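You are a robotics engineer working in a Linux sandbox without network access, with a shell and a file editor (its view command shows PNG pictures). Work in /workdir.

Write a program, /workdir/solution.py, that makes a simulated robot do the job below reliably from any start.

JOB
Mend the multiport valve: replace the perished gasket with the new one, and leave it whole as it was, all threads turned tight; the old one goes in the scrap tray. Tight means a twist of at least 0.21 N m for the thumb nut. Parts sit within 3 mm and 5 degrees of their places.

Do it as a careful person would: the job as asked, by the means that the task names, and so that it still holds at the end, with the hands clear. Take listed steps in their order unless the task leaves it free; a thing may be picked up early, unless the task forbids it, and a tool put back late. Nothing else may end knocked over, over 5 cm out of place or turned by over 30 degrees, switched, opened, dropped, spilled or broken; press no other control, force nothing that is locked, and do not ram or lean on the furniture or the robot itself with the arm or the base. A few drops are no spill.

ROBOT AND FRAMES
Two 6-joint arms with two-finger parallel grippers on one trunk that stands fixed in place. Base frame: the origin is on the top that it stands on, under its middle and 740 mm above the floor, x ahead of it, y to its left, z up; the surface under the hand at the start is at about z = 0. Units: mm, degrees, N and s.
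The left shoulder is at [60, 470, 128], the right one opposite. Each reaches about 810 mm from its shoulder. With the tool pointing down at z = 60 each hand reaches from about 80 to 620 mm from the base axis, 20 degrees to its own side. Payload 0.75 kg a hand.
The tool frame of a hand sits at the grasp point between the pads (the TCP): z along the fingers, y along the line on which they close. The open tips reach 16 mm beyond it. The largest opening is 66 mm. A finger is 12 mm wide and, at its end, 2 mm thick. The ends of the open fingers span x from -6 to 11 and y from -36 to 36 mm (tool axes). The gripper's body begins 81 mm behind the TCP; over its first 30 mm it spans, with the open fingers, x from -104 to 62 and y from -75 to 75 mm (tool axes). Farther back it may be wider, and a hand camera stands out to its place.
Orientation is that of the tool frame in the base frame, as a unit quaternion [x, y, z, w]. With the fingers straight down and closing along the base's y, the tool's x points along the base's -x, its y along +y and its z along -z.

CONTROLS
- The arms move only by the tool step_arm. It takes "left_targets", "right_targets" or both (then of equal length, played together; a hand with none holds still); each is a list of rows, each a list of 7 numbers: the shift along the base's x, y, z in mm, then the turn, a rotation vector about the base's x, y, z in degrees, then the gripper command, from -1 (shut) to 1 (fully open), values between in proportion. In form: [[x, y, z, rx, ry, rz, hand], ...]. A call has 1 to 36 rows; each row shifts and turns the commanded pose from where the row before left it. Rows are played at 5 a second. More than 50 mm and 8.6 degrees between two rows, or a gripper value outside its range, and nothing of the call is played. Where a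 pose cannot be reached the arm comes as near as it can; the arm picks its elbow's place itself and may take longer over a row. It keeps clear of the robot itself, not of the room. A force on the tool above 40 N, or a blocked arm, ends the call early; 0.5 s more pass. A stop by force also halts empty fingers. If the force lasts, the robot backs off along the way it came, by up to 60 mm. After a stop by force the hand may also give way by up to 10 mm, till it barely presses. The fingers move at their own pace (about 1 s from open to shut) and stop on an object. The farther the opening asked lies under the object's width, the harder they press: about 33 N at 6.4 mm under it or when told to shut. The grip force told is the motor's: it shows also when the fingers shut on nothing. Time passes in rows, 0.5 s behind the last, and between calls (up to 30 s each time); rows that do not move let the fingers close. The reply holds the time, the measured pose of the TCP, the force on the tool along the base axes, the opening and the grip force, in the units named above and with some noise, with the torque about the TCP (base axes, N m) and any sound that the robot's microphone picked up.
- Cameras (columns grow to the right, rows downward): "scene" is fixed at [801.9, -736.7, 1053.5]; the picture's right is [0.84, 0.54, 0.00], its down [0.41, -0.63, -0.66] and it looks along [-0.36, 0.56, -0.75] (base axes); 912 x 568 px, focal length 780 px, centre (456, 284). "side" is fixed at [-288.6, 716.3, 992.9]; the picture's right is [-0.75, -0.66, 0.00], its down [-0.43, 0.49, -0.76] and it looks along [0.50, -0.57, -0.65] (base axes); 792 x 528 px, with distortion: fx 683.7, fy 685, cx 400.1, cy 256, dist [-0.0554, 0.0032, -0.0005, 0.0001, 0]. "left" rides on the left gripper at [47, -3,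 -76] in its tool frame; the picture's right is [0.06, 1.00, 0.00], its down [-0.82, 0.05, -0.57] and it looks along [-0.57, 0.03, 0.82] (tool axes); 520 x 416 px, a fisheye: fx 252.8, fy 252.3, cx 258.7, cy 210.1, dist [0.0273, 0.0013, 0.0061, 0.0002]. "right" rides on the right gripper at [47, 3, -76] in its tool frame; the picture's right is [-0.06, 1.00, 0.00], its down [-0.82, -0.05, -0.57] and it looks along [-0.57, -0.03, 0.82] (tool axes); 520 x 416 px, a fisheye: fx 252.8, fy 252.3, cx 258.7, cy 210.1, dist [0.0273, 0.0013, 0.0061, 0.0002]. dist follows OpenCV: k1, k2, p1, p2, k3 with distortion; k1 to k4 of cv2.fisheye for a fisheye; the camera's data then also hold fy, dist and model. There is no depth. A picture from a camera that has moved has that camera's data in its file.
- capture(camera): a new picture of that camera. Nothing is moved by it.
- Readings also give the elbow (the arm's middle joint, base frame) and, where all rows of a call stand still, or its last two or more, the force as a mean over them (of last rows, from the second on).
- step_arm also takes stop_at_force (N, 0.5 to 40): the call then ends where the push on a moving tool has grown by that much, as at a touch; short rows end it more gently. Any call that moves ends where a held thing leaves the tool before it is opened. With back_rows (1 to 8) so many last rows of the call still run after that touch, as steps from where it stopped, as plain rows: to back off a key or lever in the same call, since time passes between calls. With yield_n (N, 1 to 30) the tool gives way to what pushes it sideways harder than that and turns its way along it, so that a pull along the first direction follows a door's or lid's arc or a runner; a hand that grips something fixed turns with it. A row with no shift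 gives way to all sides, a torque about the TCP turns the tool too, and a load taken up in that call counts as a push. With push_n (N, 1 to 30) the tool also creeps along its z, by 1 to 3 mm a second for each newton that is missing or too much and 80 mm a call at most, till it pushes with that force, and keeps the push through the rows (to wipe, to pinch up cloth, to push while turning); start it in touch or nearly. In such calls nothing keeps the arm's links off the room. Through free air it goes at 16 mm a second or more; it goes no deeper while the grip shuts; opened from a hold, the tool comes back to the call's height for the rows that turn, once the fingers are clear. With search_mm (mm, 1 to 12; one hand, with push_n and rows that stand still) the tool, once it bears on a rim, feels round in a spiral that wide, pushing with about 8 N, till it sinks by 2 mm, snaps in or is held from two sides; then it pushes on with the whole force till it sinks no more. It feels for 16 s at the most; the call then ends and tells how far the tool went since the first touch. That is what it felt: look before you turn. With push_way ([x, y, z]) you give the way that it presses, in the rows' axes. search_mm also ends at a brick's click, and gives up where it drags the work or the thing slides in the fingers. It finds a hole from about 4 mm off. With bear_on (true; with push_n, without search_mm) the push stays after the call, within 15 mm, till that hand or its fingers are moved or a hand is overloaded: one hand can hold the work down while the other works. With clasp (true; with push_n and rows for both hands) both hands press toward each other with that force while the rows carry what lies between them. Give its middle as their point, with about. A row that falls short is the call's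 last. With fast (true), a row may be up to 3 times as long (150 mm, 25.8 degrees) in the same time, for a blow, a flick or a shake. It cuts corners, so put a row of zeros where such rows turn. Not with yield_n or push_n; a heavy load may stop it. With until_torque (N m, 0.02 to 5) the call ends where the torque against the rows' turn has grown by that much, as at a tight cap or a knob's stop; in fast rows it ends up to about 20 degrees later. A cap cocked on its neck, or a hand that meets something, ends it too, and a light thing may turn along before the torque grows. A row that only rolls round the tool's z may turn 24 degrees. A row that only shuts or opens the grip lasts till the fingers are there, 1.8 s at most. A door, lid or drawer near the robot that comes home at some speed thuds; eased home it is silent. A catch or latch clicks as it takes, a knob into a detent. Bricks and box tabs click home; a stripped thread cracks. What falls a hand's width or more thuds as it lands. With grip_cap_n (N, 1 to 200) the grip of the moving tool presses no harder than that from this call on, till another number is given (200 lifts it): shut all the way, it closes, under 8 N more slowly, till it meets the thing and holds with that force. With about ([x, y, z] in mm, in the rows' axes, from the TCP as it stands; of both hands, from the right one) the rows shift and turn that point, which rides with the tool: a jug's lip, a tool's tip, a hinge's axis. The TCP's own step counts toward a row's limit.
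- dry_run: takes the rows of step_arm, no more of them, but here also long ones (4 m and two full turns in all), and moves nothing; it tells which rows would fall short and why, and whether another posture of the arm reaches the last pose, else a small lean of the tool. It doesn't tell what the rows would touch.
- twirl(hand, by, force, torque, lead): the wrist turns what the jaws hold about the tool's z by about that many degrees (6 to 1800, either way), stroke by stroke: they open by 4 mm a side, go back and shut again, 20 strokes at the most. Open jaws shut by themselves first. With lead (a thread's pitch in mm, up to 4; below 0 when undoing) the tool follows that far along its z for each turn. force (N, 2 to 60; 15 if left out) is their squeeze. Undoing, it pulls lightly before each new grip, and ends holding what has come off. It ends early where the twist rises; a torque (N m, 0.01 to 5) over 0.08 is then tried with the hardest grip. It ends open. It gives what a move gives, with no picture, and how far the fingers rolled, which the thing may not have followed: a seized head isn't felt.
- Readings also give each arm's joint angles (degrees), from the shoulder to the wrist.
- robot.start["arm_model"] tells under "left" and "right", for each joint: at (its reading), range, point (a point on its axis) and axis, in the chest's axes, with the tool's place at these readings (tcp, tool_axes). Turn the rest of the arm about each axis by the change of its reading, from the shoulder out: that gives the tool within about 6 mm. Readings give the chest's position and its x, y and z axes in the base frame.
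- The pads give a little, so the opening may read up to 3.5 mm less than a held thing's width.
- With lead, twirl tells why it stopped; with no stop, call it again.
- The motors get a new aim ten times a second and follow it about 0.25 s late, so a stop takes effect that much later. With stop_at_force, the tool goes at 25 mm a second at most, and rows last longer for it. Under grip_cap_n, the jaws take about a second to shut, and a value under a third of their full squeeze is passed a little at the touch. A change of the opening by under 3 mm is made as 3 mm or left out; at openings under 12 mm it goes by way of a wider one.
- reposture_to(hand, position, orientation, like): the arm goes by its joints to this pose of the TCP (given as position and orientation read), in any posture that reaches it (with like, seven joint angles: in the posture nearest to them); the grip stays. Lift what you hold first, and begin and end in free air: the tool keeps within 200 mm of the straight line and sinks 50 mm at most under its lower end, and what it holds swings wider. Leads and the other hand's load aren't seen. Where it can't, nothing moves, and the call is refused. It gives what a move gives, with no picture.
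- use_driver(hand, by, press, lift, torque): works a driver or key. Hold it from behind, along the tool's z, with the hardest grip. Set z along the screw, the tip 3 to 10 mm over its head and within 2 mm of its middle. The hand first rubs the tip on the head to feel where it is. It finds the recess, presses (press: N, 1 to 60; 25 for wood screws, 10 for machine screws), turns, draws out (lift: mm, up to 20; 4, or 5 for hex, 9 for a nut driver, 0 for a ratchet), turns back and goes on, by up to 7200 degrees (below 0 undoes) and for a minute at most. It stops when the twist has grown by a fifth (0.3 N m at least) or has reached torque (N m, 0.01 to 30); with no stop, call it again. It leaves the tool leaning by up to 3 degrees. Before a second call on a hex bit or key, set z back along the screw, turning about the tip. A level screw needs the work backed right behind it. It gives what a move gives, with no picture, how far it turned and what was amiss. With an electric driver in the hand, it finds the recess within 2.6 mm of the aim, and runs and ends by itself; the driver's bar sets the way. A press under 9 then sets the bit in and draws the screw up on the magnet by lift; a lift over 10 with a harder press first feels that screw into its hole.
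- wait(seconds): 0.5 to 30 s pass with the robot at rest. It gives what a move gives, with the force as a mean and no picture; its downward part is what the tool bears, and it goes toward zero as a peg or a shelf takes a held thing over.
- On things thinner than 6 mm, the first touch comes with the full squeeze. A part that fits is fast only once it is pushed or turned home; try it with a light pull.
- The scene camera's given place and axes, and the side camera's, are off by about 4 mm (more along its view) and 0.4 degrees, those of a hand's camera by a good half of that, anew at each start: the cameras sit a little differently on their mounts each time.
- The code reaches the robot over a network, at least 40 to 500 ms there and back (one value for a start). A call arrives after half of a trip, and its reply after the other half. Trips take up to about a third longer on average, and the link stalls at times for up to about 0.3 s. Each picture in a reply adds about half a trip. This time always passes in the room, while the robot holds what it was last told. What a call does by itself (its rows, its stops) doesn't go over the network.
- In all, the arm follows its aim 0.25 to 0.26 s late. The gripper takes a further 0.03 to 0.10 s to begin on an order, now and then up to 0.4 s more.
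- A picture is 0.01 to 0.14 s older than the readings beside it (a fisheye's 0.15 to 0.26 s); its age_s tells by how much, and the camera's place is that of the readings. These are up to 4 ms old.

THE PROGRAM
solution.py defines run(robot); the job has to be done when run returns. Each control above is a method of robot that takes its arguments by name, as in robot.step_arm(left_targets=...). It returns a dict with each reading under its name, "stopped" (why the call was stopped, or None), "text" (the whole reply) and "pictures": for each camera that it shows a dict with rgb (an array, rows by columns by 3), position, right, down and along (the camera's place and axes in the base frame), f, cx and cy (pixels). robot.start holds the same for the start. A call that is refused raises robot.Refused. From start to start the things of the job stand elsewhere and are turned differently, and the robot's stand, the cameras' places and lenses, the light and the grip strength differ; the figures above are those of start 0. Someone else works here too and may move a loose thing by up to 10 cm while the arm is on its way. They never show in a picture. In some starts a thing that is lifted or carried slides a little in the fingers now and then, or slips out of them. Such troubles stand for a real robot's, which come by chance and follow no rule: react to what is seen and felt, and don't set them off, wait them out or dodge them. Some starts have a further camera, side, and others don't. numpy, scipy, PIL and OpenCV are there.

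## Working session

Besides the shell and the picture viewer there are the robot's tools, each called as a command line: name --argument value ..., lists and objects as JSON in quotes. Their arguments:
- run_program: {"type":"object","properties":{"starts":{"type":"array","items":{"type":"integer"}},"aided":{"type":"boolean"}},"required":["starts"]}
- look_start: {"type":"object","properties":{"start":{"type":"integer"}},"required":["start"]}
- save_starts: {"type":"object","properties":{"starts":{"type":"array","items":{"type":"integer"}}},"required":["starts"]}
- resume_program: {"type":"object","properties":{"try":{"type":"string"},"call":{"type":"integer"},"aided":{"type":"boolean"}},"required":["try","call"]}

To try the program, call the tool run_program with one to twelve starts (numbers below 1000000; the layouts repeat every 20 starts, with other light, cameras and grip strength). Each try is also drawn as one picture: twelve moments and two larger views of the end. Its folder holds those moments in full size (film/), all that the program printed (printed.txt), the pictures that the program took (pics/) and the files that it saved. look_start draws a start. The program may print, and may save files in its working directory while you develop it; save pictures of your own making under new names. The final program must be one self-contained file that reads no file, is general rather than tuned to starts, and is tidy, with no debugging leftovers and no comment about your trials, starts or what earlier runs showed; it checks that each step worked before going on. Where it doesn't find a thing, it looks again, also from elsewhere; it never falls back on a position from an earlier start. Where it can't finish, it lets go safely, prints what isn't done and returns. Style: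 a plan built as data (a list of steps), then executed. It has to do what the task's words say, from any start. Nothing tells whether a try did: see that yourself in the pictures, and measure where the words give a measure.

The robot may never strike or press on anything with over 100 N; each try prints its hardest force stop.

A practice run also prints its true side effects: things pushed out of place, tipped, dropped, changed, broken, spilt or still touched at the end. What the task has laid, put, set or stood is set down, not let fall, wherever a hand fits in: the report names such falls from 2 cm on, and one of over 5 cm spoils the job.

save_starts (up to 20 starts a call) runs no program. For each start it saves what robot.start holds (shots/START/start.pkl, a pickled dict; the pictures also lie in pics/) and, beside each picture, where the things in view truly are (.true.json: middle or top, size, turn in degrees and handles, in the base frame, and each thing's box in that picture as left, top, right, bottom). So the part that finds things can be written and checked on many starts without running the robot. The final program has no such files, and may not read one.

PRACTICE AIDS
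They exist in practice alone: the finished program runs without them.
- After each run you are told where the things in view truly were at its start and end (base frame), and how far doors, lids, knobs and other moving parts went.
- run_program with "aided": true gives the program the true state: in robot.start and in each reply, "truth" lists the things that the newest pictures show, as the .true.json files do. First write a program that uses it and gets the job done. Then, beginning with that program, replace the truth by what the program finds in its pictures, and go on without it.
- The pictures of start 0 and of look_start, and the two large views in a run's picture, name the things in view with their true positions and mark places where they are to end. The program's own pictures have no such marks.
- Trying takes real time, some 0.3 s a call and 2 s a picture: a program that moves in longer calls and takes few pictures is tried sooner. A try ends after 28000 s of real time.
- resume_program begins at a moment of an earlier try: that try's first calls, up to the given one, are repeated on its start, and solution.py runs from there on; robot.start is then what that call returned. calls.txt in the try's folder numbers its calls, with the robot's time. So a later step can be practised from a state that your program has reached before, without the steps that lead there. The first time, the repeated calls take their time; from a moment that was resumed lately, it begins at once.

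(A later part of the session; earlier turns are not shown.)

```bash
cd /workdir; cat dev/job.py
```

```text
from room import *


# ---------------------------------------------------------------- looking

DOUBTS = {"fixed": None, "seated": (0.8, 0.8, 0.4, 0.3, 0.3, 1.5), "loose": (4, 4, 1.5, 0.7, 0.7, 4),
          "astray": (4, 4, 4, 4, 4, 4), "held": (2.5, 0.4, 2.5, 0.2, 4, 2)}
OUTLOOKS = [(170, 240), (380, 240), (330, 450)]  # places on each arm's side from which the bench is seen


class Scout:
    """Moves the hands about and keeps the room's record true to what their cameras show."""

    def __init__(self, robot):
        self.robot, self.view, self.arms = robot, None, [Arm(robot, side) for side in ("left", "right")]
        self.room, self.busy = Room(self.arms), None
        self.parts, self.body = self.room.parts, self.room.parts["body"]

    def travel(self, arm, q):
        """Take an arm to these joint angles, once the other is out of its way."""
        if self.busy not in (None, arm):
            self.retire(self.busy)
        self.busy = arm
        arm.follow(self.room.route(arm, q), rest=2)

    def retire(self, arm):
        self.travel(arm, arm.solve(pose((290, 490 * arm.outward, 260)) @ DOWN))
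        self.busy = None

    def visit(self, arm, point, away, roll=0.0):
        """Point the hand at a place from that far away, if it can be done."""
        q = self.room.vantage(arm, point, away, roll)
        if q is not None:
            arm.opening = 0.0 if arm.load else OPEN
            self.travel(arm, q)
        return q is not None

    def known(self):
        """The parts whose looks and places are known."""
        return [part for part in self.parts.values() if part.state != "lost" and part.name not in ("robot", "leaflet")]

    def look(self, arm, target=None, rough=False):
        """Fit what is near the hand to a new picture, and give the parts that are where they were thought to be.

        The valve's body corrects the arm's readings; the poses of the target and of the load are renewed.
        """
        view = self.view = arm.view()
        if arm.load:
            arm.load.T = arm.T @ arm.hold
        note_view(self, arm)  # DEV
        things = {part: Thing(part.kind.solids, part.T, DOUBTS[part.state],
                              pivot=inv(arm.hold) @ pose((0, 0, part.kind.pad)) if part is arm.load else part.kind.middle(part.T))
                  for part in self.known() if norm(part.T[:2, 3] - view.T[:2, 3]) < 330}
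        if not any(thing.edges for thing in things.values()):
            return set()
        doubt, reaches = [2, 2, 2, 0.7, 0.7, 0.7], (10, 6, 4, 2.5, 2)
        if rough:
            bounds = self.body.T[:2, 3:] + [-70, 70]
            shown = candidates(view, VALVE.solids, VALVE.paints, [yaw_of(self.body.T)], bounds, 1)[0][0]
            view.T = self.body.T @ inv(shown) @ view.T
            doubt, reaches = [12, 12, 8, 4, 4, 4], (16, 12, 8, 5, 3, 2)
        fit(view, list(things.values()), doubt, reaches, inv(arm.mount))
        for part in things.keys() & {target, arm.load}:
            if things[part].support < 0.7:
                wide = Thing(part.kind.solids, part.T, 3 * things[part].doubt, pivot=things[part].pivot)
                others = [Thing(other.solids, other.T, None, False) for other in things.values() if other is not things[part]]
                fit(view, [wide, *others], None, (30, 22, 16, 10, 6, 4, 2.5, 2))
                say("wide", part.name, things[part].support, wide.support)  # DEV
                things[part] = wide if wide.support > things[part].support + 0.1 else things[part]
        seen = {part for part, thing in things.items() if thing.support > 0.42 and thing.seen > 15}
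        before = arm.T  # DEV
        if self.body in seen and things[self.body].seen > 60:
            arm.learn(view.T @ inv(arm.mount), view.covariance)
        shift = arm.T @ arm.mount @ inv(view.T)
        note_look(self, arm, things, shift, before, target)  # DEV
        view.T = arm.T @ arm.mount
        for part in seen & {target, arm.load}:
            part.T = shift @ things[part].T
        if arm.load in seen:
            arm.hold = inv(arm.T) @ arm.load.T
        for part in things.keys() - {target}:
            if part.state == "loose" and things[part].due > 30 and things[part].support < 0.2:
                say("gone?", part.name, things[part].due, things[part].support)  # DEV
                self.spot(part, part.T[:3, 3])
        return seen

    def seat_of(self, part):
        return self.body.T @ SEATS[part.name]

    def misfit(self, part, seat):
        """How far a part is from its seat: sideways, upward, tilted and turned."""
        d = inv(seat) @ part.T
        return norm(d[:2, 3]), d[2, 3], tilt_of(d), wrap(yaw_of(d), part.kind.period) if part.kind.period else 0.0

    def spot(self, part, aim):
        """Look in the last picture for a lost part round a place: on the table, on the valve and in its seat."""
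        view, kind = self.view, part.kind
        known = [other for other in self.known() if other is not part]
        for other in self.room.standing(part):
            if other.kind is kind or other.name == "leaflet":
                view.hide(apply(other.T, other.kind.shell))
        guessed = [guess for level in ((0, 12) if kind.packing else (0,))
                   for guess in guesses(view, kind, aim[:2, None] + [-170, 170], level)]
        at_valve = part.name in SEATS and norm(part.T[:2, 3] - self.body.T[:2, 3]) < 200
        if at_valve:
            seat = raised(self.seat_of(part), min(part.turns, THREAD))
            guessed += [(seat, 0.5), (pose(seat[:3, 3], part.T[:3, :3]), 0.5)]
            for level in (seat[2, 3] + 12, 107 if self.parts["cover"].state == "seated" else 80):
                guessed += guesses(view, kind, self.body.T[:2, 3:] + [-90, 90], level, 2)
        thing = find(view, kind, guessed, [Thing(other.kind.solids, other.T, None, False) for other in known])
        note_spot(self, part, thing)  # DEV
        if thing is None:
            return False
        part.T, part.state = thing.T, "loose" if apply(thing.T, kind.shell)[:, 2].min() < 15 else "astray"
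        if at_valve and part.name in NUTS:
            aside, up, tilt, _ = self.misfit(part, self.seat_of(part))
            if aside < 3 and abs(up) < THREAD + 3 and tilt < 6:
                part.state, part.turns = "seated", up
        if kind.packing and 6 < part.T[2, 3] < 20:
            self.parts["card"].T, self.parts["card"].state = flat(*part.T[:2, 3]), "fixed"
        return True

    def locate(self, part):
        """Look for a lost part round where it was last, then all over the bench."""
        last = part.T[:3, 3] * [1, 1, 0]
        aims = [last] + [last + polar(110, angle) for angle in (45, 135, 225, 315)]
        aims += [np.array([x, side * y, 0.0]) for side in (1, -1) for x, y in OUTLOOKS]
        for aim in aims:
            arms = [arm for arm in self.arms if arm.load] or sorted(self.arms, key=lambda a: norm(aim - a.shoulder))
            for arm in arms:
                if self.visit(arm, aim, 240):
                    self.look(arm)
                    if self.spot(part, aim):
                        return
                    break
        raise Trouble(f"the {part.name} is not to be found")

    def find_valve(self):
        def views():
            for camera in ("scene", "side"):
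                if camera in self.robot.start["pictures"]:
                    yield View(self.robot.capture(camera=camera)["pictures"][camera])
            for arm in self.arms:
                if self.visit(arm, (220, 40 * arm.outward, 0), 330):
                    yield arm.view()

        for view in views():
            valve = find(view, VALVE, guesses(view, VALVE, BENCH))
            if valve:
                self.body.T, self.body.state = flat(*valve.T[:2, 3], 0, yaw_of(valve.T)), "fixed"
                for name in SEATS.keys() - {"new gasket"}:
                    self.parts[name].T, self.parts[name].state = self.body.T @ SEATS[name], "seated"
                return
        raise Trouble("the valve is not to be found")

    def find_camera(self, arm):
        """Learn how a camera sits on its hand, from pictures of the fingers before several backgrounds."""
        shots = [(View(self.robot.start["pictures"][arm.side]), OPEN)]
        for roll in (70, -70, 140, 0):
            shots.append((arm.view(), arm.gap))
            arm.mount, share = fit_mount(shots, mount_of(arm.side))
            say("mount", twist(inv(mount_of(arm.side)) @ arm.mount), share)  # DEV
            if share > 0.7:
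                return
            self.visit(arm, (290, 400 * arm.outward, 0), 260, roll)
        raise Trouble(f"the {arm.side} camera does not show its fingers")

    def calibrate(self, arm):
        """Learn the error of an arm's readings from three views of the valve."""
        count = 0
        for away, roll in ((130, 0), (90, 80), (60, -80), (110, 130), (80, -130), (160, 40)):
            if count < 3 and self.visit(arm, raised(self.body.T, 148)[:3, 3], away, roll):
                count += self.body in self.look(arm, rough=not count)
        if count < 3:
            raise Trouble(f"the {arm.side} camera does not show the valve")

    def recentre(self, arm):
        """Put down to the first sight of the valve what an arm has taken for the shift of its stand."""
        for part in self.room.standing(self.parts["robot"]):
            part.T = flat(*-arm.error[6:8]) @ part.T
        arm.error[6:8] = 0

    def survey(self):
        """Find the valve, tune both arms on it, and map the rest of the bench."""
        for arm in self.arms:
            self.busy = None
            self.retire(arm)
            self.find_camera(arm)
        self.find_valve()
        for arm in self.arms:
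            self.calibrate(arm)
            if arm is self.arms[0]:
                self.recentre(arm)
            for x, y in OUTLOOKS:
                aim = np.array([x, y * arm.outward, 0.0])
                if self.visit(arm, aim, 300):
                    self.look(arm)
                    self.room.floor.add(self.view)
                    for name in ("new gasket", "tray"):
                        if self.parts[name].state == "lost":
                            self.spot(self.parts[name], aim)
        leaflet = self.room.floor.leaflet()
        if leaflet is not None:
            self.parts["leaflet"].T, self.parts["leaflet"].state = leaflet, "fixed"
        for name in ("new gasket", "tray"):
            if self.parts[name].state == "lost":
                self.locate(self.parts[name])


# ---------------------------------------------------------------- handling

TIGHT = 0.38  # N m at the wrist, which leaves well over the twist asked for once its friction is taken off
FIRM = 0.31   # N m that will do if the pads slip before that


class Spanner:
    """A hand round a thumb nut. It keeps count of how many turns the nut is from tight."""

    def __init__(self, arm, nut, seat, grasp, yaw):
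        self.arm, self.nut, self.seat, self.grasp, self.yaw = arm, nut, seat, grasp, yaw

    def pose(self, yaw, turns):
        return self.seat @ flat(0, 0, np.clip(turns, 0, THREAD), yaw) @ self.grasp

    def swing(self, to, opening, **options):
        """Go round the nut to a yaw; with shut fingers the nut turns too."""
        arm, nut, shut, start = self.arm, self.nut, not opening, self.yaw
        yaws = np.linspace(start, to, int(abs(to - start) / 8) + 2)[1:]
        if shut and arm.opening:
            arm.settle(self.pose(start, nut.turns), 2.0, 3.0)
        arm.opening = opening
        stopped = arm.follow(arm.trace([self.pose(yaw, nut.turns + shut * (yaw - start) / 360) for yaw in yaws]),
                             touching=shut, **options)
        middle = (start + to) / 2
        self.yaw = middle + wrap(yaw_of(inv(self.seat) @ arm.T @ inv(self.grasp)) - middle)
        nut.turns += shut * (self.yaw - start) / 360
        note_swing(self, shut, stopped)  # DEV
        if shut and abs(arm.gap - nut.kind.width) > 4:
            raise Trouble(f"the fingers have lost {nut.name}")
        return stopped


class Mechanic(Scout):
    """The steps of the job. Each starts from the room as it is, so it can be tried again."""

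    def approach(self, part, ways):
        """Bring an open hand over a part, and see that the part is still there.

        The grasp is to serve for the first of the ways that can be gone; each gives an arm's goals for the part.
        """
        for _ in range(5):
            if part.state == "lost":
                self.locate(part)
            choice = next(filter(None, (self.room.choose(part, goals) for goals in ways)), None)
            if choice is None:
                raise Trouble(f"no grasp takes the {part.name} to its place")
            arm, grasp, q = choice
            arm.opening, was = part.kind.opening, part.T
            self.travel(arm, q)
            if part not in self.look(arm, part):
                part.state = "lost"
            elif norm(twist(inv(was) @ part.T)) < 10:
                return arm, grasp
        raise Trouble(f"the {part.name} does not stay in sight")

    def take(self, arm, part, grasp):
        """Go down to a part and shut the fingers on it."""
        arm.move(raised(part.T @ grasp, 2), rest=1)
        arm.settle(part.T @ grasp, 0.9, 1.3)
        arm.relax()
        arm.grip(0.0)
        note_arm(self, arm, "took", part)  # DEV
        if not 0.8 * part.kind.width - 1 < arm.gap < 1.05 * part.kind.width + 1.3:
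            raise Trouble(f"the fingers missed the {part.name}")
        squared = twist(inv(arm.T) @ part.T @ grasp) * [1, 0, 1, 0, 1, 1]
        arm.load, arm.hold, part.state = part, nudge(squared) @ inv(grasp), "held"

    def pick(self, part, ways):
        """Take a part and lift it, with a pull that grows by steps till it comes away."""
        arm, grasp = self.approach(part, ways)
        state = part.state
        self.take(arm, part, grasp)
        low = arm.T
        for pull in (6, 11, 16, 22):
            arm.move(raised(low, pull), 3.0, 1, touching=True)
            if arm.T[2, 3] - low[2, 3] > 3.5:
                arm.move(raised(low, part.kind.lift), 5.0)
                return self.check_load(arm)
        self.release(arm, state)
        if part.name in NUTS:
            part.state, part.turns = "seated", THREAD - 0.8
        raise Trouble(f"the {part.name} does not come away")

    def check_load(self, arm):
        """See how the load lies in the fingers now."""
        part = arm.load
        if arm.gap < 0.5 * part.kind.width:
            raise Trouble(f"the {part.name} has slipped out")
        if part not in self.look(arm):
            raise Trouble(f"the {part.name} is not seen in the fingers")

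    def carry(self, part, goals):
        """Bring a part over one of its goals; where no grasp serves for that, by way of the table."""
        relays = [partial(self.room.spots, part, rest) for rest in part.kind.stages or part.kind.rests]
        ways = [lambda arm: goals(arm) if tilt_of(part.T) < 60 else [], *relays]
        for _ in range(6):
            if part.state != "held":
                self.pick(part, ways)
            arm = self.busy
            options = ((way, self.room.deliver(arm, part, inv(arm.hold), way(arm), 0.3)) for way in ways)
            way, found = next((option for option in options if option[1]), (None, None))
            if found is None:
                break
            self.travel(arm, found[1])
            self.check_load(arm)
            if way not in relays:
                return arm, found[0]
            self.set_down(arm, found[0])
        raise Trouble(f"the {part.name} cannot be taken to its place")

    def height(self, arm, goal):
        return (arm.T @ arm.hold)[2, 3] - goal[2, 3]

    def sink(self, arm, goal, start, end):
        """Lower the load between two heights over its goal, in short steps; tell whether it came to bear."""
        behind = 0.0
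        for height in np.linspace(start, end, int(np.ceil((start - end) / 2.2)) + 1)[1:]:
            arm.move(raised(goal, height) @ inv(arm.hold), 2.3, 1, touching=True)
            note_sink(self, arm, goal, height)  # DEV
            before, behind = behind, self.height(arm, goal) - height
            if behind > 3.2 and behind > before + 1.2 > 2.2:
                return True
        return False

    def release(self, arm, state="loose"):
        """Let go of the load, and see from above how it has come to lie."""
        part = arm.load
        arm.relax()
        part.T, part.state, arm.load = arm.T @ arm.hold, state, None
        arm.grip(part.kind.opening)
        arm.move(raised(arm.T, 36), 6.0)
        if part not in self.look(arm, part):
            part.state = "lost"

    def set_down(self, arm, goal):
        part = arm.load
        arm.move(raised(goal, 5) @ inv(arm.hold), rest=1)
        if not self.sink(arm, goal, 5, -12) or self.height(arm, goal) > 5:
            raise Trouble(f"the {part.name} does not come to stand")
        self.release(arm)
        if part.state == "lost" or tilt_of(goal) > 15:
            part.state = "lost"
            self.locate(part)

    def enter(self, arm, goal, mouth):
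        """Line the load up over a height at which it enters something, and lower it in; if it bears, feel for the way."""
        for _ in range(4):
            if self.height(arm, goal) < mouth + 1:
                arm.move(raised(arm.T, mouth + 4 - self.height(arm, goal)), 3.0, 1)
            arm.move(raised(goal, mouth + 4) @ inv(arm.hold), 5.0)
            self.check_load(arm)
            arm.settle(raised(goal, mouth + 2.5) @ inv(arm.hold), 0.5, 1.3, arm.hold[:3, 3])
            self.sink(arm, goal, mouth + 2.5, mouth - 6)
            if self.height(arm, goal) > mouth - 2.5:
                arm.relax()
                arm.press(5, 3, search_mm=4)
            if self.height(arm, goal) < mouth - 2.5 and norm((arm.T @ arm.hold - goal)[:2, 3]) < 4:
                return
        raise Trouble(f"the {arm.load.name} does not go in")

    def reach_round(self, nut):
        """Put an open hand round a nut. Gives its spanner, the ends of its strokes and the pose by which it came."""
        seat = self.seat_of(nut)
        sweep = self.room.sweep(nut, seat)
        if sweep is None:
            raise Trouble(f"{nut.name} cannot be turned")
        arm, grasp, (lo, hi) = sweep
        yaw = (lo + hi) / 2
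        spanner = Spanner(arm, nut, seat, grasp, yaw)
        stroke = spanner.pose(yaw, nut.turns)
        for lean in sum(LEANS, ()):
            entry = stroke @ pose((0, 0, nut.kind.pad), turn("y", lean)) @ pose((0, 0, -nut.kind.pad))
            q = self.room.reach(arm, nut, entry)
            if q is not None:
                arm.opening = nut.kind.opening
                self.travel(arm, q)
                if nut not in self.look(arm, nut) or self.misfit(nut, seat)[0] > 4:
                    nut.state = "lost"
                    raise Trouble(f"{nut.name} is not on its stud")
                arm.move(entry, rest=1)
                if lean:
                    arm.move(stroke, rest=1)
                return spanner, lo, hi, inv(stroke) @ entry
        raise Trouble(f"the hand cannot get round {nut.name}")

    def leave(self, spanner, yaw, entry):
        arm, nut = spanner.arm, spanner.nut
        arm.relax()
        spanner.swing(yaw, nut.kind.opening)
        nut.T = raised(spanner.seat, np.clip(nut.turns, 0, THREAD))
        entry = spanner.pose(yaw, nut.turns) @ entry
        arm.move(entry, rest=0)
        arm.move(raised(entry, 34), 6.0)

    # -- the steps

    def unscrew(self, name):
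        nut = self.parts[name]
        if nut.state == "lost":
            self.locate(nut)
        if nut.state != "seated" or nut.turns > THREAD:
            return
        spanner, lo, hi, entry = self.reach_round(nut)
        for _ in range(int(8 * 360 / (hi - lo)) + 2):
            if nut.turns < THREAD + 0.35:
                spanner.swing(lo, nut.kind.opening)
                spanner.swing(min(hi, lo + 360 * (THREAD + 0.5 - nut.turns)), 0.0, grip_cap_n=200)
        self.leave(spanner, (lo + hi) / 2, entry)

    def park(self, name):
        part = self.parts[name]
        if name in NUTS:
            self.unscrew(name)
        self.set_down(*self.carry(part, partial(self.room.spots, part, part.kind.rests[0])))

    def scrap(self, name):
        part, tray = self.parts[name], self.parts["tray"]

        def goals(_):
            return [[flat(*tray.T[:2, 3], 4, yaw) for yaw in range(0, 360, 15)]]

        for _ in range(3):
            if tray.state == "lost":
                self.locate(tray)
            arm, goal = self.carry(part, goals)
            if tray not in self.look(arm, tray):
                tray.state = "lost"
            elif norm(tray.T[:2, 3] - goal[:2, 3]) < 12:
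                self.set_down(arm, pose((*tray.T[:2, 3], 4), goal[:3, :3]))
                if norm(part.T[:2, 3] - tray.T[:2, 3]) < 30:
                    return
        raise Trouble(f"the {name} is not in the tray")

    def fit_in(self, name):
        part = self.parts[name]
        part.turns = THREAD if name in NUTS else 0.0
        seat = raised(self.seat_of(part), part.turns)
        if name == "lever":
            seat[:2, 3] = self.parts["rotor"].T[:2, 3]
        arm, goal = self.carry(part, lambda _: [[seat @ flat(0, 0, 0, yaw)
                                                 for yaw in np.arange(0, 360, part.kind.period or 15)]])
        for mouth in part.kind.mouths:
            self.enter(arm, goal, mouth)
        arm.heard = ""
        if self.height(arm, goal) > 4:
            arm.move(raised(goal, 3) @ inv(arm.hold), 3.0, 1, touching=True)
        self.sink(arm, goal, self.height(arm, goal), -5)
        for force in (14, 20, 28):
            if name == "lever" and "snap" not in arm.heard:
                arm.press(force, 14)
                note_sink(self, arm, goal, force)  # DEV
        snapped = "snap" in arm.heard
        self.check_load(arm)
        say("held misfit", name, *self.misfit(part, seat))  # DEV
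        if not snapped and norm(self.misfit(part, seat)[:2]) > 4.5:
            raise Trouble(f"the {name} has not gone down into its place")
        self.release(arm)
        aside, up, tilt, yaw = self.misfit(part, seat)
        say("misfit", name, aside, up, tilt, yaw, snapped)  # DEV
        sits = snapped and abs(up) < 5 if name == "lever" else abs(up) < 2.4 and tilt < 3 and abs(yaw) < 3.5
        if part.state == "lost" or aside > 2.4 or not sits:
            if name == "lever":
                self.park(name)
                self.align("rotor")
            raise Trouble(f"the {name} does not sit in its place")
        part.T, part.state = seat @ flat(0, 0, 0, yaw_of(inv(seat) @ part.T)), "seated"

    def screw(self, name):
        nut = self.parts[name]
        if nut.state == "lost":
            self.locate(nut)
        if nut.state != "seated":
            self.fit_in(name)
        spanner, lo, hi, entry = self.reach_round(nut)
        arm, tight, firm = spanner.arm, False, 0
        for _ in range(int(9 * 360 / (hi - lo)) + 4):
            spanner.swing(hi, nut.kind.opening)
            if spanner.swing(lo, 0.0, grip_cap_n=24, until_torque=0.2) or -arm.wrist_torque > 0.2:
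                for _ in range(6):
                    if not tight and spanner.yaw > lo + 4:
                        spanner.swing(max(lo, spanner.yaw - 9), 0.0, grip_cap_n=200)
                        firm += -arm.wrist_torque > FIRM
                        tight = -arm.wrist_torque > TIGHT or firm > 4
            if tight:
                break
        self.leave(spanner, (lo + hi) / 2, entry)
        nut.state = "loose"
        seen = nut in self.look(arm, nut)
        nut.state = "seated"
        up = self.misfit(nut, spanner.seat)[1]
        say("screwed", name, nut.turns, up, tight)  # DEV
        if not (tight and seen and up < 2):
            nut.turns = np.clip(up, 0.0, THREAD)
            if tight and seen:
                self.unscrew(name)
                nut.state = "loose"
            raise Trouble(f"{name} is not tight")

    def align(self, name):
        """Turn the rotor or the lever in its seat till it points as it did."""
        part = self.parts[name]
        seat = self.seat_of(part)
        for _ in range(4):
            arm, grasp = self.approach(part, [lambda _: [[seat]]])
            yaw = self.misfit(part, seat)[3]
            say("yaw", name, yaw)  # DEV
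            if abs(yaw) < 2:
                return
            self.take(arm, part, grasp)
            arm.move(part.T @ flat(0, 0, 0, -yaw) @ inv(arm.hold), 4.0, touching=True)
            self.release(arm, "seated")
        raise Trouble(f"the {name} does not point as it did")

    def clear_hands(self):
        if self.busy:
            self.retire(self.busy)

    # -- troubles

    def recover(self):
        """After a trouble: note a load that is gone, free the fingers and back off upward."""
        arm = self.busy
        if arm is None:
            return
        arm.relax()
        if arm.load and arm.gap < 0.5 * arm.load.kind.width:
            arm.load.T, arm.load.state, arm.load = arm.T @ arm.hold, "lost", None
        if not arm.load:
            arm.grip(min(OPEN, max(arm.opening, arm.gap + 14 * (not arm.opening))))
        if arm.T[2, 3] < 230:
            arm.follow(list(np.linspace(arm.q, arm.lifted(arm.q, 36), 8)[1:]), rest=2)

    def attempt(self, step, *names):
        """Try a step a few times; tell whether it was done."""
        for tries in range(5):
            try:
                if tries:
                    self.recover()
                step(self, *names)
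                return True
            except (Trouble, self.robot.Refused) as trouble:
                print(f"{step.__name__} {' '.join(names)}: {trouble}")
        return False

    def give_up(self):
        """Lay down what is held and take the hands away."""
        self.attempt(Mechanic.recover)
        for arm in self.arms:
            if arm.load:
                self.attempt(Mechanic.park, arm.load.name)
        self.attempt(Mechanic.clear_hands)


PLAN = [
    (Mechanic.survey,),
    (Mechanic.park, "lever"),
    *[(step, nut) for nut in NUTS for step in (Mechanic.unscrew, Mechanic.park)],
    (Mechanic.park, "cover"),
    (Mechanic.park, "rotor"),
    (Mechanic.scrap, "old gasket"),
    (Mechanic.fit_in, "new gasket"),
    (Mechanic.fit_in, "rotor"),
    (Mechanic.fit_in, "cover"),
    *[(step, nut) for nut in NUTS for step in (Mechanic.fit_in, Mechanic.screw)],
    (Mechanic.align, "rotor"),
    (Mechanic.fit_in, "lever"),
    (Mechanic.align, "lever"),
    (Mechanic.clear_hands,),
]


def run(robot):
    mechanic = Mechanic(robot)
    for done, step in enumerate(PLAN):
        if not mechanic.attempt(*step):
            mechanic.give_up()
            print("Not done:", "; ".join(" ".join([action.__name__, *names]) for action, *names in PLAN[done:]))
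            return
    print("The valve is whole again, with the new gasket in it; the old one is in the tray.")
```

```bash
cd /workdir; cat dev/room.py dev/arm.py
```

```text
from arm import *


# ---------------------------------------------------------------- planning

FINGER_CUTS = [(16, -1, 10.5, 2.5), (11, -3, 11, 4.5), (6, -5, 11.5, 6.5), (-6, -9, 13.5, 12), (-20, -14, 16, 18),
               (-35, -20, 19, 25), (-50, -25, 20, 32), (-66, -25, 22, 38)]  # z, x from and to, thickness
FINGER = np.array([(x, y, z) for z, x0, x1, thick in FINGER_CUTS for x in np.linspace(x0, x1, 3) for y in (0, thick)])
HOUSING = np.vstack([np.reshape(np.meshgrid(*(np.linspace(lo, hi, (hi - lo) // 26 + 2) for lo, hi in box)), (3, -1)).T
                     for box in [((-30, 25), (-75, 75), (-111, -81)), ((-104, -30), (-25, 25), (-140, -90)),
                                 ((30, 62), (-12, 12), (-105, -70)), ((-30, 30), (-30, 30), (-230, -130))]])
LEANS = [(0, 8, -8), (15, -15), (22, -22), (30, -30), (38, -38), (46, -46)]
RISES = (0, 35, 75, 130, 200)
FAR = 60.0


def hand_at(gap):
    """Points on the hand, in the tool frame."""
    finger = FINGER + [0, gap / 2, 0]
    return np.vstack([finger, finger * [1, -1, 1], HOUSING])


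MARGINS = np.interp(-hand_at(0)[:, 2], [-16, 10, 80], [0.5, 3, 10])


def grasps(kind, T, lean):
    """The tool's poses, leant this far from the vertical, on a thing that has the pose T; in the thing's frame."""
    hand, found = hand_at(kind.opening), []
    for grip in kind.grips:
        up = (T @ grip)[2, :3]
        slant = np.degrees(np.arctan2(up[0], up[2])) if up[2] < 0.9 else 0.0
        tool = T @ grip @ leaning(slant + lean, kind.pad, 3.0)
        rise = max(0.05 * abs(lean), 2.5 - apply(tool, hand)[:, 2].min())
        grasp = inv(T) @ raised(tool, rise)
        if (up[2] > 0.9 or abs(up[1]) < 0.2) and rise < 9 and (distance(kind.solids, apply(grasp, hand)) > MARGINS).all():
            found.append(grasp)
    return found


@dataclass(eq=False)
class Part:
    """A thing in the room. Its state is fixed, seated, loose, astray, held or lost."""
    name: str
    T: np.ndarray
    state: str
    turns: float = 0.0  # how far a nut is from tight

    def __post_init__(self):
        self.kind = KINDS[self.name]


class Room:
    """Where everything is, and the grasps and ways that keep clear of it."""

    def __init__(self, arms):
        self.arms, self.floor = arms, Floor()
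        self.parts = {name: Part(name, flat(300, 300 if name == "new gasket" else -300), "lost") for name in KINDS}
        self.parts["robot"] = Part("robot", np.eye(4), "fixed")

    def standing(self, *but):
        return [part for part in self.parts.values() if part.state not in ("held", "lost") and part not in but]

    def space(self, points, but=None, far=FAR):
        """How far each point is from the standing things, far at the most."""
        space = np.full(len(points), far)
        for part in self.standing(but):
            local = apply(inv(part.T), points)
            near = np.linalg.norm(local, axis=1) < part.kind.size + far
            if near.any():
                space[near] = np.minimum(space[near], distance(part.kind.solids, local[near]))
        return space

    def clearance(self, T, gap, but=None, arm=None):
        """How much room the hand has to spare at a pose, with the arm's load if an arm is given."""
        points, margins = hand_at(gap), MARGINS
        if arm and arm.load:
            load = apply(arm.hold, arm.load.kind.shell[::2])
            points, margins = np.vstack([points, load]), np.r_[margins, np.zeros(len(load))]
        points = apply(T, points)
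        return float((np.minimum(self.space(points, but), points[:, 2]) - margins).min())

    def reach(self, arm, part, T, slack=1.0):
        """Joint angles over the tool pose T, if the hand can get down to the part from there; else None."""
        low = arm.solve(T, None, slack) if T[2, 2] < -0.55 else None
        high = None if low is None else arm.solve(raised(T, part.kind.lift), low, slack - 0.3)
        if high is None or min(self.clearance(raised(T, z), part.kind.opening, part) for z in (0, 20)) < 5 * (slack - 1):
            return None
        return high

    def deliver(self, arm, part, grasp, goals, slack=1.0):
        """Of groups of goals for a part, the best in the first group that this grasp reaches, and the joints over it."""
        for group in goals:
            options = [(goal, self.reach(arm, part, goal @ grasp, slack)) for goal in group]
            options = [option for option in options if option[1] is not None]
            if options:
                return min(options, key=lambda option: effort(option[1]))
        return None

    def choose(self, part, goals):
        """The arm and the least leaning grasp that take a part to one of the arm's goals, and the joints over it."""
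        goals = {arm: goals(arm) for arm in self.arms}
        for leans in LEANS:
            options = [(arm, grasp, self.reach(arm, part, part.T @ grasp), abs(lean))
                       for lean in leans for grasp in grasps(part.kind, part.T, lean) for arm in self.arms]
            for arm, grasp, q, _ in sorted((o for o in options if o[2] is not None), key=lambda o: effort(o[2]) + 3 * o[3]):
                if self.deliver(arm, part, grasp, goals[arm]):
                    return arm, grasp, q
        return None

    def rightable(self, arm, part, T):
        """Whether a part that is not upright can be taken at the pose T with a good lean toward its top."""
        return any(self.reach(arm, part, T @ grasp) is not None
                   for lean in (38, -38) for grasp in grasps(part.kind, T, lean) if -grasp[2, 2] > T[2, 2])

    def spots(self, part, rest, arm, count=10):
        """Groups of poses on free, bare table where the arm can lay a part down, the nearest to the valve first."""
        radius = np.hypot(*apply(rest, part.kind.shell)[:, :2].T).max()
        places = np.array([arm.shoulder * [1, 1, 0] + polar(reach, arm.outward * bearing)
                           for reach in range(240, 520, 20) for bearing in range(-72, 20, 3)])
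        disc = np.array([polar(r, a) for r in np.linspace(0.3, 1, 4) * (radius + 15) for a in range(0, 360, 20)])
        spare = self.space(places + [0, 0, 8], part, radius + (60.0 if tilt_of(rest) < 15 else 130.0)) - radius
        cost = np.linalg.norm(places - self.parts["body"].T[:3, 3], axis=1) - 3 * spare
        cramped = self.space(places + [0, 0, 180], part, 140.0) < 135
        cost[cramped | (spare < 30) | (np.abs(places[:, 1]) + radius > 580)] = np.inf
        cost[self.floor.at(self.floor.bare > 0.45, places[:, None] + disc).mean(1) < 0.9] = np.inf
        groups = []
        while len(groups) < count and np.isfinite(cost.min()):
            place = places[cost.argmin()]
            poses = [flat(*place, yaw) @ rest for yaw in range(0, 360, 45)]
            groups.append([T for T in poses if tilt_of(T) < 15 or self.rightable(arm, part, T)])
            cost[np.linalg.norm(places - place, axis=1) < 45] = np.inf
        return groups

    def vantage(self, arm, point, away, roll=0.0):
        """Joint angles at which the tool points at a place from that far away; or None."""
        for lean in (0, 15, -15, 30, -30, 45, -45):
            poses = [flat(*point, yaw) @ leaning(lean, away) for yaw in range(0, 360, 20)]
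            options = [(arm.solve(T, None, 1.0), T) for T in poses]
            for q, T in sorted((o for o in options if o[0] is not None), key=lambda o: abs(o[0][5] - roll)):
                if self.clearance(T, OPEN, None, arm) > 20:
                    return q
        return None

    def sweep(self, nut, seat):
        """The arm, grasp and range of yaws of the strokes that turn a nut best."""
        options = []
        for lean in (0, 12, -12, 20, -20, 28, -28, 36, -36, 44, -44):
            grasp = nut.kind.grips[0] @ leaning(lean, nut.kind.pad)
            for arm in self.arms:
                poses = [seat @ flat(0, 0, 0, yaw) @ grasp for yaw in range(0, 360, 10)]
                q, first = None, 0
                for k, T in enumerate(poses * 2):
                    q = arm.solve(raised(T, THREAD), q, 0.9)
                    if q is None or self.clearance(T, nut.kind.opening, nut) < 0:
                        q, first = None, k + 1
                    elif k - first >= 4:
                        options.append((10 * (k - first) + 0.1 * q[2], arm, grasp, (10 * first, 10 * k)))
            if any(option[0] > 110 for option in options):
                break
        return max(options, key=lambda option: option[0])[1:] if options else None

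    def walk(self, arm, corners, wanted):
        """Joint angles, row by row, through the corners, slow where there is little room; None if there is too little.

        Near its two ends the way may be as narrow as they are.
        """
        path, corners = [arm.q], list(corners)
        ends = [(arm.true(q)[:3, 3], self.clearance(arm.true(q), arm.gap, None, arm)) for q in (arm.q, corners[-1])]
        while corners and len(path) < 200:
            here, J = arm.true(path[-1]), arm.chain(path[-1])[1]
            room, aways = self.clearance(here, arm.gap, None, arm), [norm(here[:3, 3] - end) for end, _ in ends]
            if room < min(wanted, *(least - 3 + 0.1 * away for away, (_, least) in zip(aways, ends))):
                return None
            ahead, pace = corners[0] - path[-1], np.clip(min(room, 10 + 0.6 * min(aways)), 8, 42)
            rows = max(norm(J[:3] @ ahead) / pace, norm(J[3:] @ ahead) / 8)
            step = ahead / rows if rows > 1 else corners.pop(0) - path[-1]
            if np.abs(step).max() > 1e-6:
                path.append(path[-1] + step)
        return None if corners else path[1:] or path

    def route(self, arm, goal):
        """The lowest free way to the joint angles of the goal."""
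        ups, downs = ({rise: arm.lifted(q, rise) for rise in RISES} for q in (arm.q, goal))
        for wanted in (18, 8):
            for up, down in sorted(((a, b) for a in RISES for b in RISES), key=sum):
                path = self.walk(arm, [ups[up], downs[down], goal], wanted)
                if path:
                    return path
        raise Trouble(f"no free way for the {arm.side} arm")


def effort(q):
    """How awkward a posture is: a straight elbow and a wound wrist count against it."""
    return 0.5 * abs(q[5]) + 0.5 * abs(q[3]) - min(q[2], 80)
from find import *


# ---------------------------------------------------------------- arms

JOINTS = [0, 1, 3, 4, 5, 6]
PLAY = np.array([0.14, 0.74, 0.46, 0.14, 0.23, 0.19])  # degrees that friction lets each joint trail its command
SAG = np.array([0.0, 0.12, 0.08, 0.04, 0.0, 0.0])      # each joint's give, by its lever under the hand's weight
SLACK = np.array([1.5, 3.0, 6.0, 5.0, 5.0, 5.0])       # degrees that plans keep away from the joints' limits
SWING = 76.5                                           # beyond this the first joint meets the trunk
CROOK = 8.0                                            # the wrist stays bent this far to one side
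STRETCH = 26.0                                         # the elbow is too straight for fine work under this angle
DOWN = pose(R=np.diag([-1.0, 1.0, -1.0]))
OPEN = 66.0


class Trouble(Exception):
    """A step did not go as planned."""


def heading(T):
    """The yaw of a tool pose, told by the line on which the fingers close."""
    return float(np.degrees(np.arctan2(-T[0, 1], T[1, 1])))


def gap_between(A, B):
    """The shift and turn, along the base's axes, that lead from A to B."""
    return twist(pose(B[:3, 3] - A[:3, 3], B[:3, :3] @ A[:3, :3].T))


def between(A, B, share):
    step = nudge(gap_between(A, B) * share)
    return pose(A[:3, 3] + step[:3, 3], step[:3, :3] @ A[:3, :3])


def leaning(lean, ahead, aside=0.0):
    """The tool's pose, leant about its closing line, when its point (aside, 0, ahead) is at the origin."""
    return pose(R=turn("y", lean)) @ DOWN @ pose((-aside, 0, -ahead))


class Arm:
    """One arm: its kinematics, the error of its readings as learnt from pictures, and its moves."""

    def __init__(self, robot, side):
        self.robot, self.side = robot, side
        model = robot.start["arm_model"][side]
        chest = pose(robot.start["chest position"])
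        self.zero, self.limits = np.array(model["at"])[JOINTS], np.array(model["range"])[JOINTS] + [2.0, -2.0]
        self.limits[0, 1], self.limits[4, 0] = SWING, CROOK
        self.axes = np.array(model["axis"], float)[JOINTS]
        self.axes /= np.linalg.norm(self.axes, axis=1)[:, None]
        self.points = apply(chest, np.array(model["point"])[JOINTS])
        self.tool = chest @ pose(model["tcp"], Rotation.from_matrix(np.array(model["tool_axes"]).T).as_matrix())
        self.shoulder, self.outward = self.points[1], np.sign(self.points[1][1])
        self.wrist = apply(inv(self.tool), self.points[4])
        self.length = norm(self.points[2] - self.points[1]) + norm(self.points[4] - self.points[2])
        self.error = np.zeros(12)
        self.covariance = np.diag(np.array([1.0, 1.0, 1.0, 3.0, 3.0, 3.0, 14.0, 14.0, 4.0, 0.7, 0.7, 2.0]) ** 2)
        self.mount = mount_of(side)
        self.lag, self.opening, self.told = np.zeros(6), OPEN, OPEN
        self.load, self.hold, self.heard = None, None, ""
        self.read(robot.start)

    def read(self, reply):
        self.q = np.array(reply[self.side + "_joint angles"], float)[JOINTS]
        T, J = self.chain(self.q)
        miss = np.array(reply[self.side + "_position"]) - T[:3, 3]
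        self.q += np.clip(J[:3].T @ np.linalg.solve(J[:3] @ J[:3].T + 30 * np.eye(3), miss), -0.05, 0.05)
        self.gap = reply[self.side + "_finger_gap"]
        self.wrist_torque = float(np.array(reply[self.side + "_torque"]) @ T[:3, 2])
        self.heard += str(reply.get("heard", ""))
        self.reply = reply  # DEV

    # -- kinematics

    def chain(self, q):
        """The tool's pose at these joint angles, as the robot reads it, and its Jacobian per degree."""
        T, axes, points = np.eye(4), np.zeros((6, 3)), np.zeros((6, 3))
        for j, (axis, point) in enumerate(zip(self.axes, self.points)):
            axes[j], points[j] = T[:3, :3] @ axis, T[:3, :3] @ point + T[:3, 3]
            R = cv2.Rodrigues(axis * np.radians(q[j] - self.zero[j]))[0]
            T = T @ pose(point - R @ point, R)
        T = T @ self.tool
        return T, np.vstack([np.radians(np.cross(axes, T[:3, 3] - points).T), axes.T])

    def stand(self, error):
        """The error of the arm's stand, as a pose."""
        return pose(self.points[0]) @ nudge(error[6:]) @ pose(-self.points[0])

    def true(self, q, error=None):
        error = self.error if error is None else error
        return self.stand(error) @ self.chain(q + error[:6])[0]

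    @property
    def T(self):
        return self.true(self.q)

    def learn(self, T, covariance):
        """Take in that the tool is truly at T; the covariance is along the tool's axes."""
        here = self.T
        H = np.array([twist(inv(here) @ self.true(self.q, self.error + 0.01 * e)) for e in np.eye(12)]).T / 0.01
        self.covariance += np.diag(np.array([0, 0, 0, 0.04, 0.04, 0.04, 0.2, 0.2, 0.2, 0, 0, 0]) ** 2)
        noise = 2 * covariance + np.diag(np.array([0.15, 0.15, 0.15, 0.05, 0.05, 0.05]) ** 2)
        gain = self.covariance @ H.T @ np.linalg.inv(H @ self.covariance @ H.T + noise)
        self.error += gain @ twist(inv(here) @ T)
        self.covariance = (np.eye(12) - gain @ H) @ self.covariance

    def solve(self, T, near=None, slack=0.0):
        """Joint angles that put the tool truly at T, going on from those given as near; or None."""
        goal = inv(self.stand(self.error)) @ T
        out, was = apply(goal, self.wrist) - self.shoulder, self.points[4] - self.shoulder
        bearing = np.degrees(np.arctan2(out[1], out[0]) - np.arctan2(was[1], was[0]))
        swing = self.zero[0] + bearing * self.axes[0, 2]
        if norm(out) > self.length or swing - self.error[0] > SWING + 0.5:
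            return None
        if near is None:
            q = np.array([swing, 10.0, 70.0, 0.0, 90.0, 0.0])
            now, J = self.chain(q)
            q[5] = wrap(heading(goal) - heading(now)) * np.sign(J[5, 5])
        else:
            q = near + self.error[:6]
        for _ in range(25):
            now, J = self.chain(q)
            miss = gap_between(now, goal)
            if np.abs(miss).max() < 0.005:
                bent, q = q[2] > STRETCH + 16 * slack, q - self.error[:6]
                q[5] = wrap(q[5]) if near is None else q[5]
                inside = (q > self.limits[:, 0] + slack * SLACK) & (q < self.limits[:, 1] - slack * SLACK)
                return q if bent and inside.all() else None
            step = np.linalg.solve(J.T @ J + 1e-4 * np.eye(6), J.T @ miss)
            q = q + step / max(1.0, np.abs(step).max() / 25)
            q[2] = max(q[2], STRETCH - 10)
        return None

    def lifted(self, q, height):
        """Joint angles straight over those given; where that is out of reach, with the shoulder raised instead."""
        above = self.solve(raised(self.true(q), height), q, 0.5) if height else q
        swung = q + height / 8 * np.array([0, -1, 0, 0, np.cos(np.radians(q[3])), 0])
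        return np.clip(swung, *self.limits.T) if above is None else above

    def trace(self, poses):
        """Joint angles through these poses, one after the other."""
        path = [self.q]
        for T in poses:
            path.append(self.solve(T, path[-1], -0.3))
            if path[-1] is None:
                raise Trouble(f"the {self.side} hand cannot reach {np.round(T[:3, 3])}")
        return path[1:]

    def line(self, goal, pace):
        """Joint angles along the straight line to the goal, pace mm a row."""
        here, step = self.T, gap_between(self.T, goal)
        count = int(max(norm(step[:3]) / pace, norm(step[3:]) / np.clip(pace / 2, 1, 7.5))) + 1
        return self.trace([between(here, goal, (k + 1) / count) for k in range(count)])

    # -- moves

    def command(self, q):
        """The commanded pose under which the arm hangs at these joint angles."""
        return self.chain(q + SAG * self.chain(q)[1][2])[0]

    def play(self, steps, **options):
        """Play rows; a change of the opening comes first, in a row of its own."""
        steps = [np.zeros(6)] * (self.opening != self.told) + list(steps)
        rows, self.told = [[*(float(x) for x in step), self.opening / 33 - 1] for step in steps], self.opening
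        reply = self.robot.step_arm(**{self.side + "_targets": rows}, **options)
        self.read(reply)
        if reply["stopped"]:
            self.lag = np.clip(-SAG * self.chain(self.q)[1][2], -PLAY, PLAY)
            if not options.keys() & {"until_torque", "search_mm", "stop_at_force"}:
                raise Trouble(reply["stopped"])
        return reply["stopped"]

    def follow(self, path, rest=0, touching=False, **options):
        """Lead the joints along a path, commanding each beyond its friction's play.

        What is left between command and arm counts as a press if the hand is touching, else as the arm's own error.
        """
        q, lag, steps, marks = self.q, self.lag, [], []
        aim = self.command(q + lag)
        first = np.clip(lag + 12 * (path[0] - q), -PLAY, PLAY)
        if np.abs(first - lag).max() > 0.3 and not touching:
            path = [q] + list(path)
        for goal in path:
            lag = np.clip(lag + 12 * (goal - q), -PLAY, PLAY) if goal is not q else lag + 0.85 * (first - lag)
            q, before = goal, aim
            aim = self.command(q + lag)
            step = gap_between(before, aim)
            parts = int(max(norm(step[:3]) / 49, norm(step[3:]) / 8.5)) + 1
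            steps += [step / parts] * parts
            marks += [q + lag] * parts
        steps += [np.zeros(6)] * rest
        marks += marks[-1:] * rest
        for k in range(0, len(steps), 35):
            before = self.q
            if self.play(steps[k:k + 35], **options):
                return True
            self.lag = marks[k:k + 35][-1] - self.q
            if not touching:
                self.lag = np.clip(self.lag, -PLAY, PLAY)
                self.lag += 0.5 * (np.abs(self.q - before) > 0.15) * (lag - self.lag)
        return False

    def move(self, goal, pace=8.0, rest=2, touching=False):
        self.follow(self.line(goal, pace), rest, touching)

    def settle(self, goal, aside, up, point=(0, 0, 0)):
        """Correct what friction has left over on the way to a pose, till a point of the tool is this near to it."""
        for _ in range(4):
            d = gap_between(self.T @ pose(point), goal @ pose(point))
            if norm(d[:2]) < aside and abs(d[2]) < up and norm(d[3:]) < 0.5 + 0.5 * aside:
                break
            self.move(goal)

    def press(self, force, rows, **options):
        """Push down with a force. The call that ends it with a stop brings the command back to the arm."""
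        if not self.play([np.zeros(6)] * rows, push_n=force, push_way=[0, 0, -1], **options):
            self.play([np.array([0, 0, -1.0, 0, 0, 0])] * 6, stop_at_force=0.5)

    def relax(self):
        """Take the command back to where the arm is, so that it presses on nothing."""
        self.play([gap_between(self.command(self.q + self.lag), self.command(self.q))])
        self.lag = np.zeros(6)

    def grip(self, opening, cap=200.0):
        self.opening = opening
        self.play([np.zeros(6)], grip_cap_n=cap)

    def view(self):
        """A new picture of the hand's camera, placed where the camera is thought to be."""
        view = View(self.robot.capture(camera=self.side)["pictures"][self.side])
        view.T = self.T @ self.mount
        hide_fingers(view, self.mount, self.gap)
        return view
```

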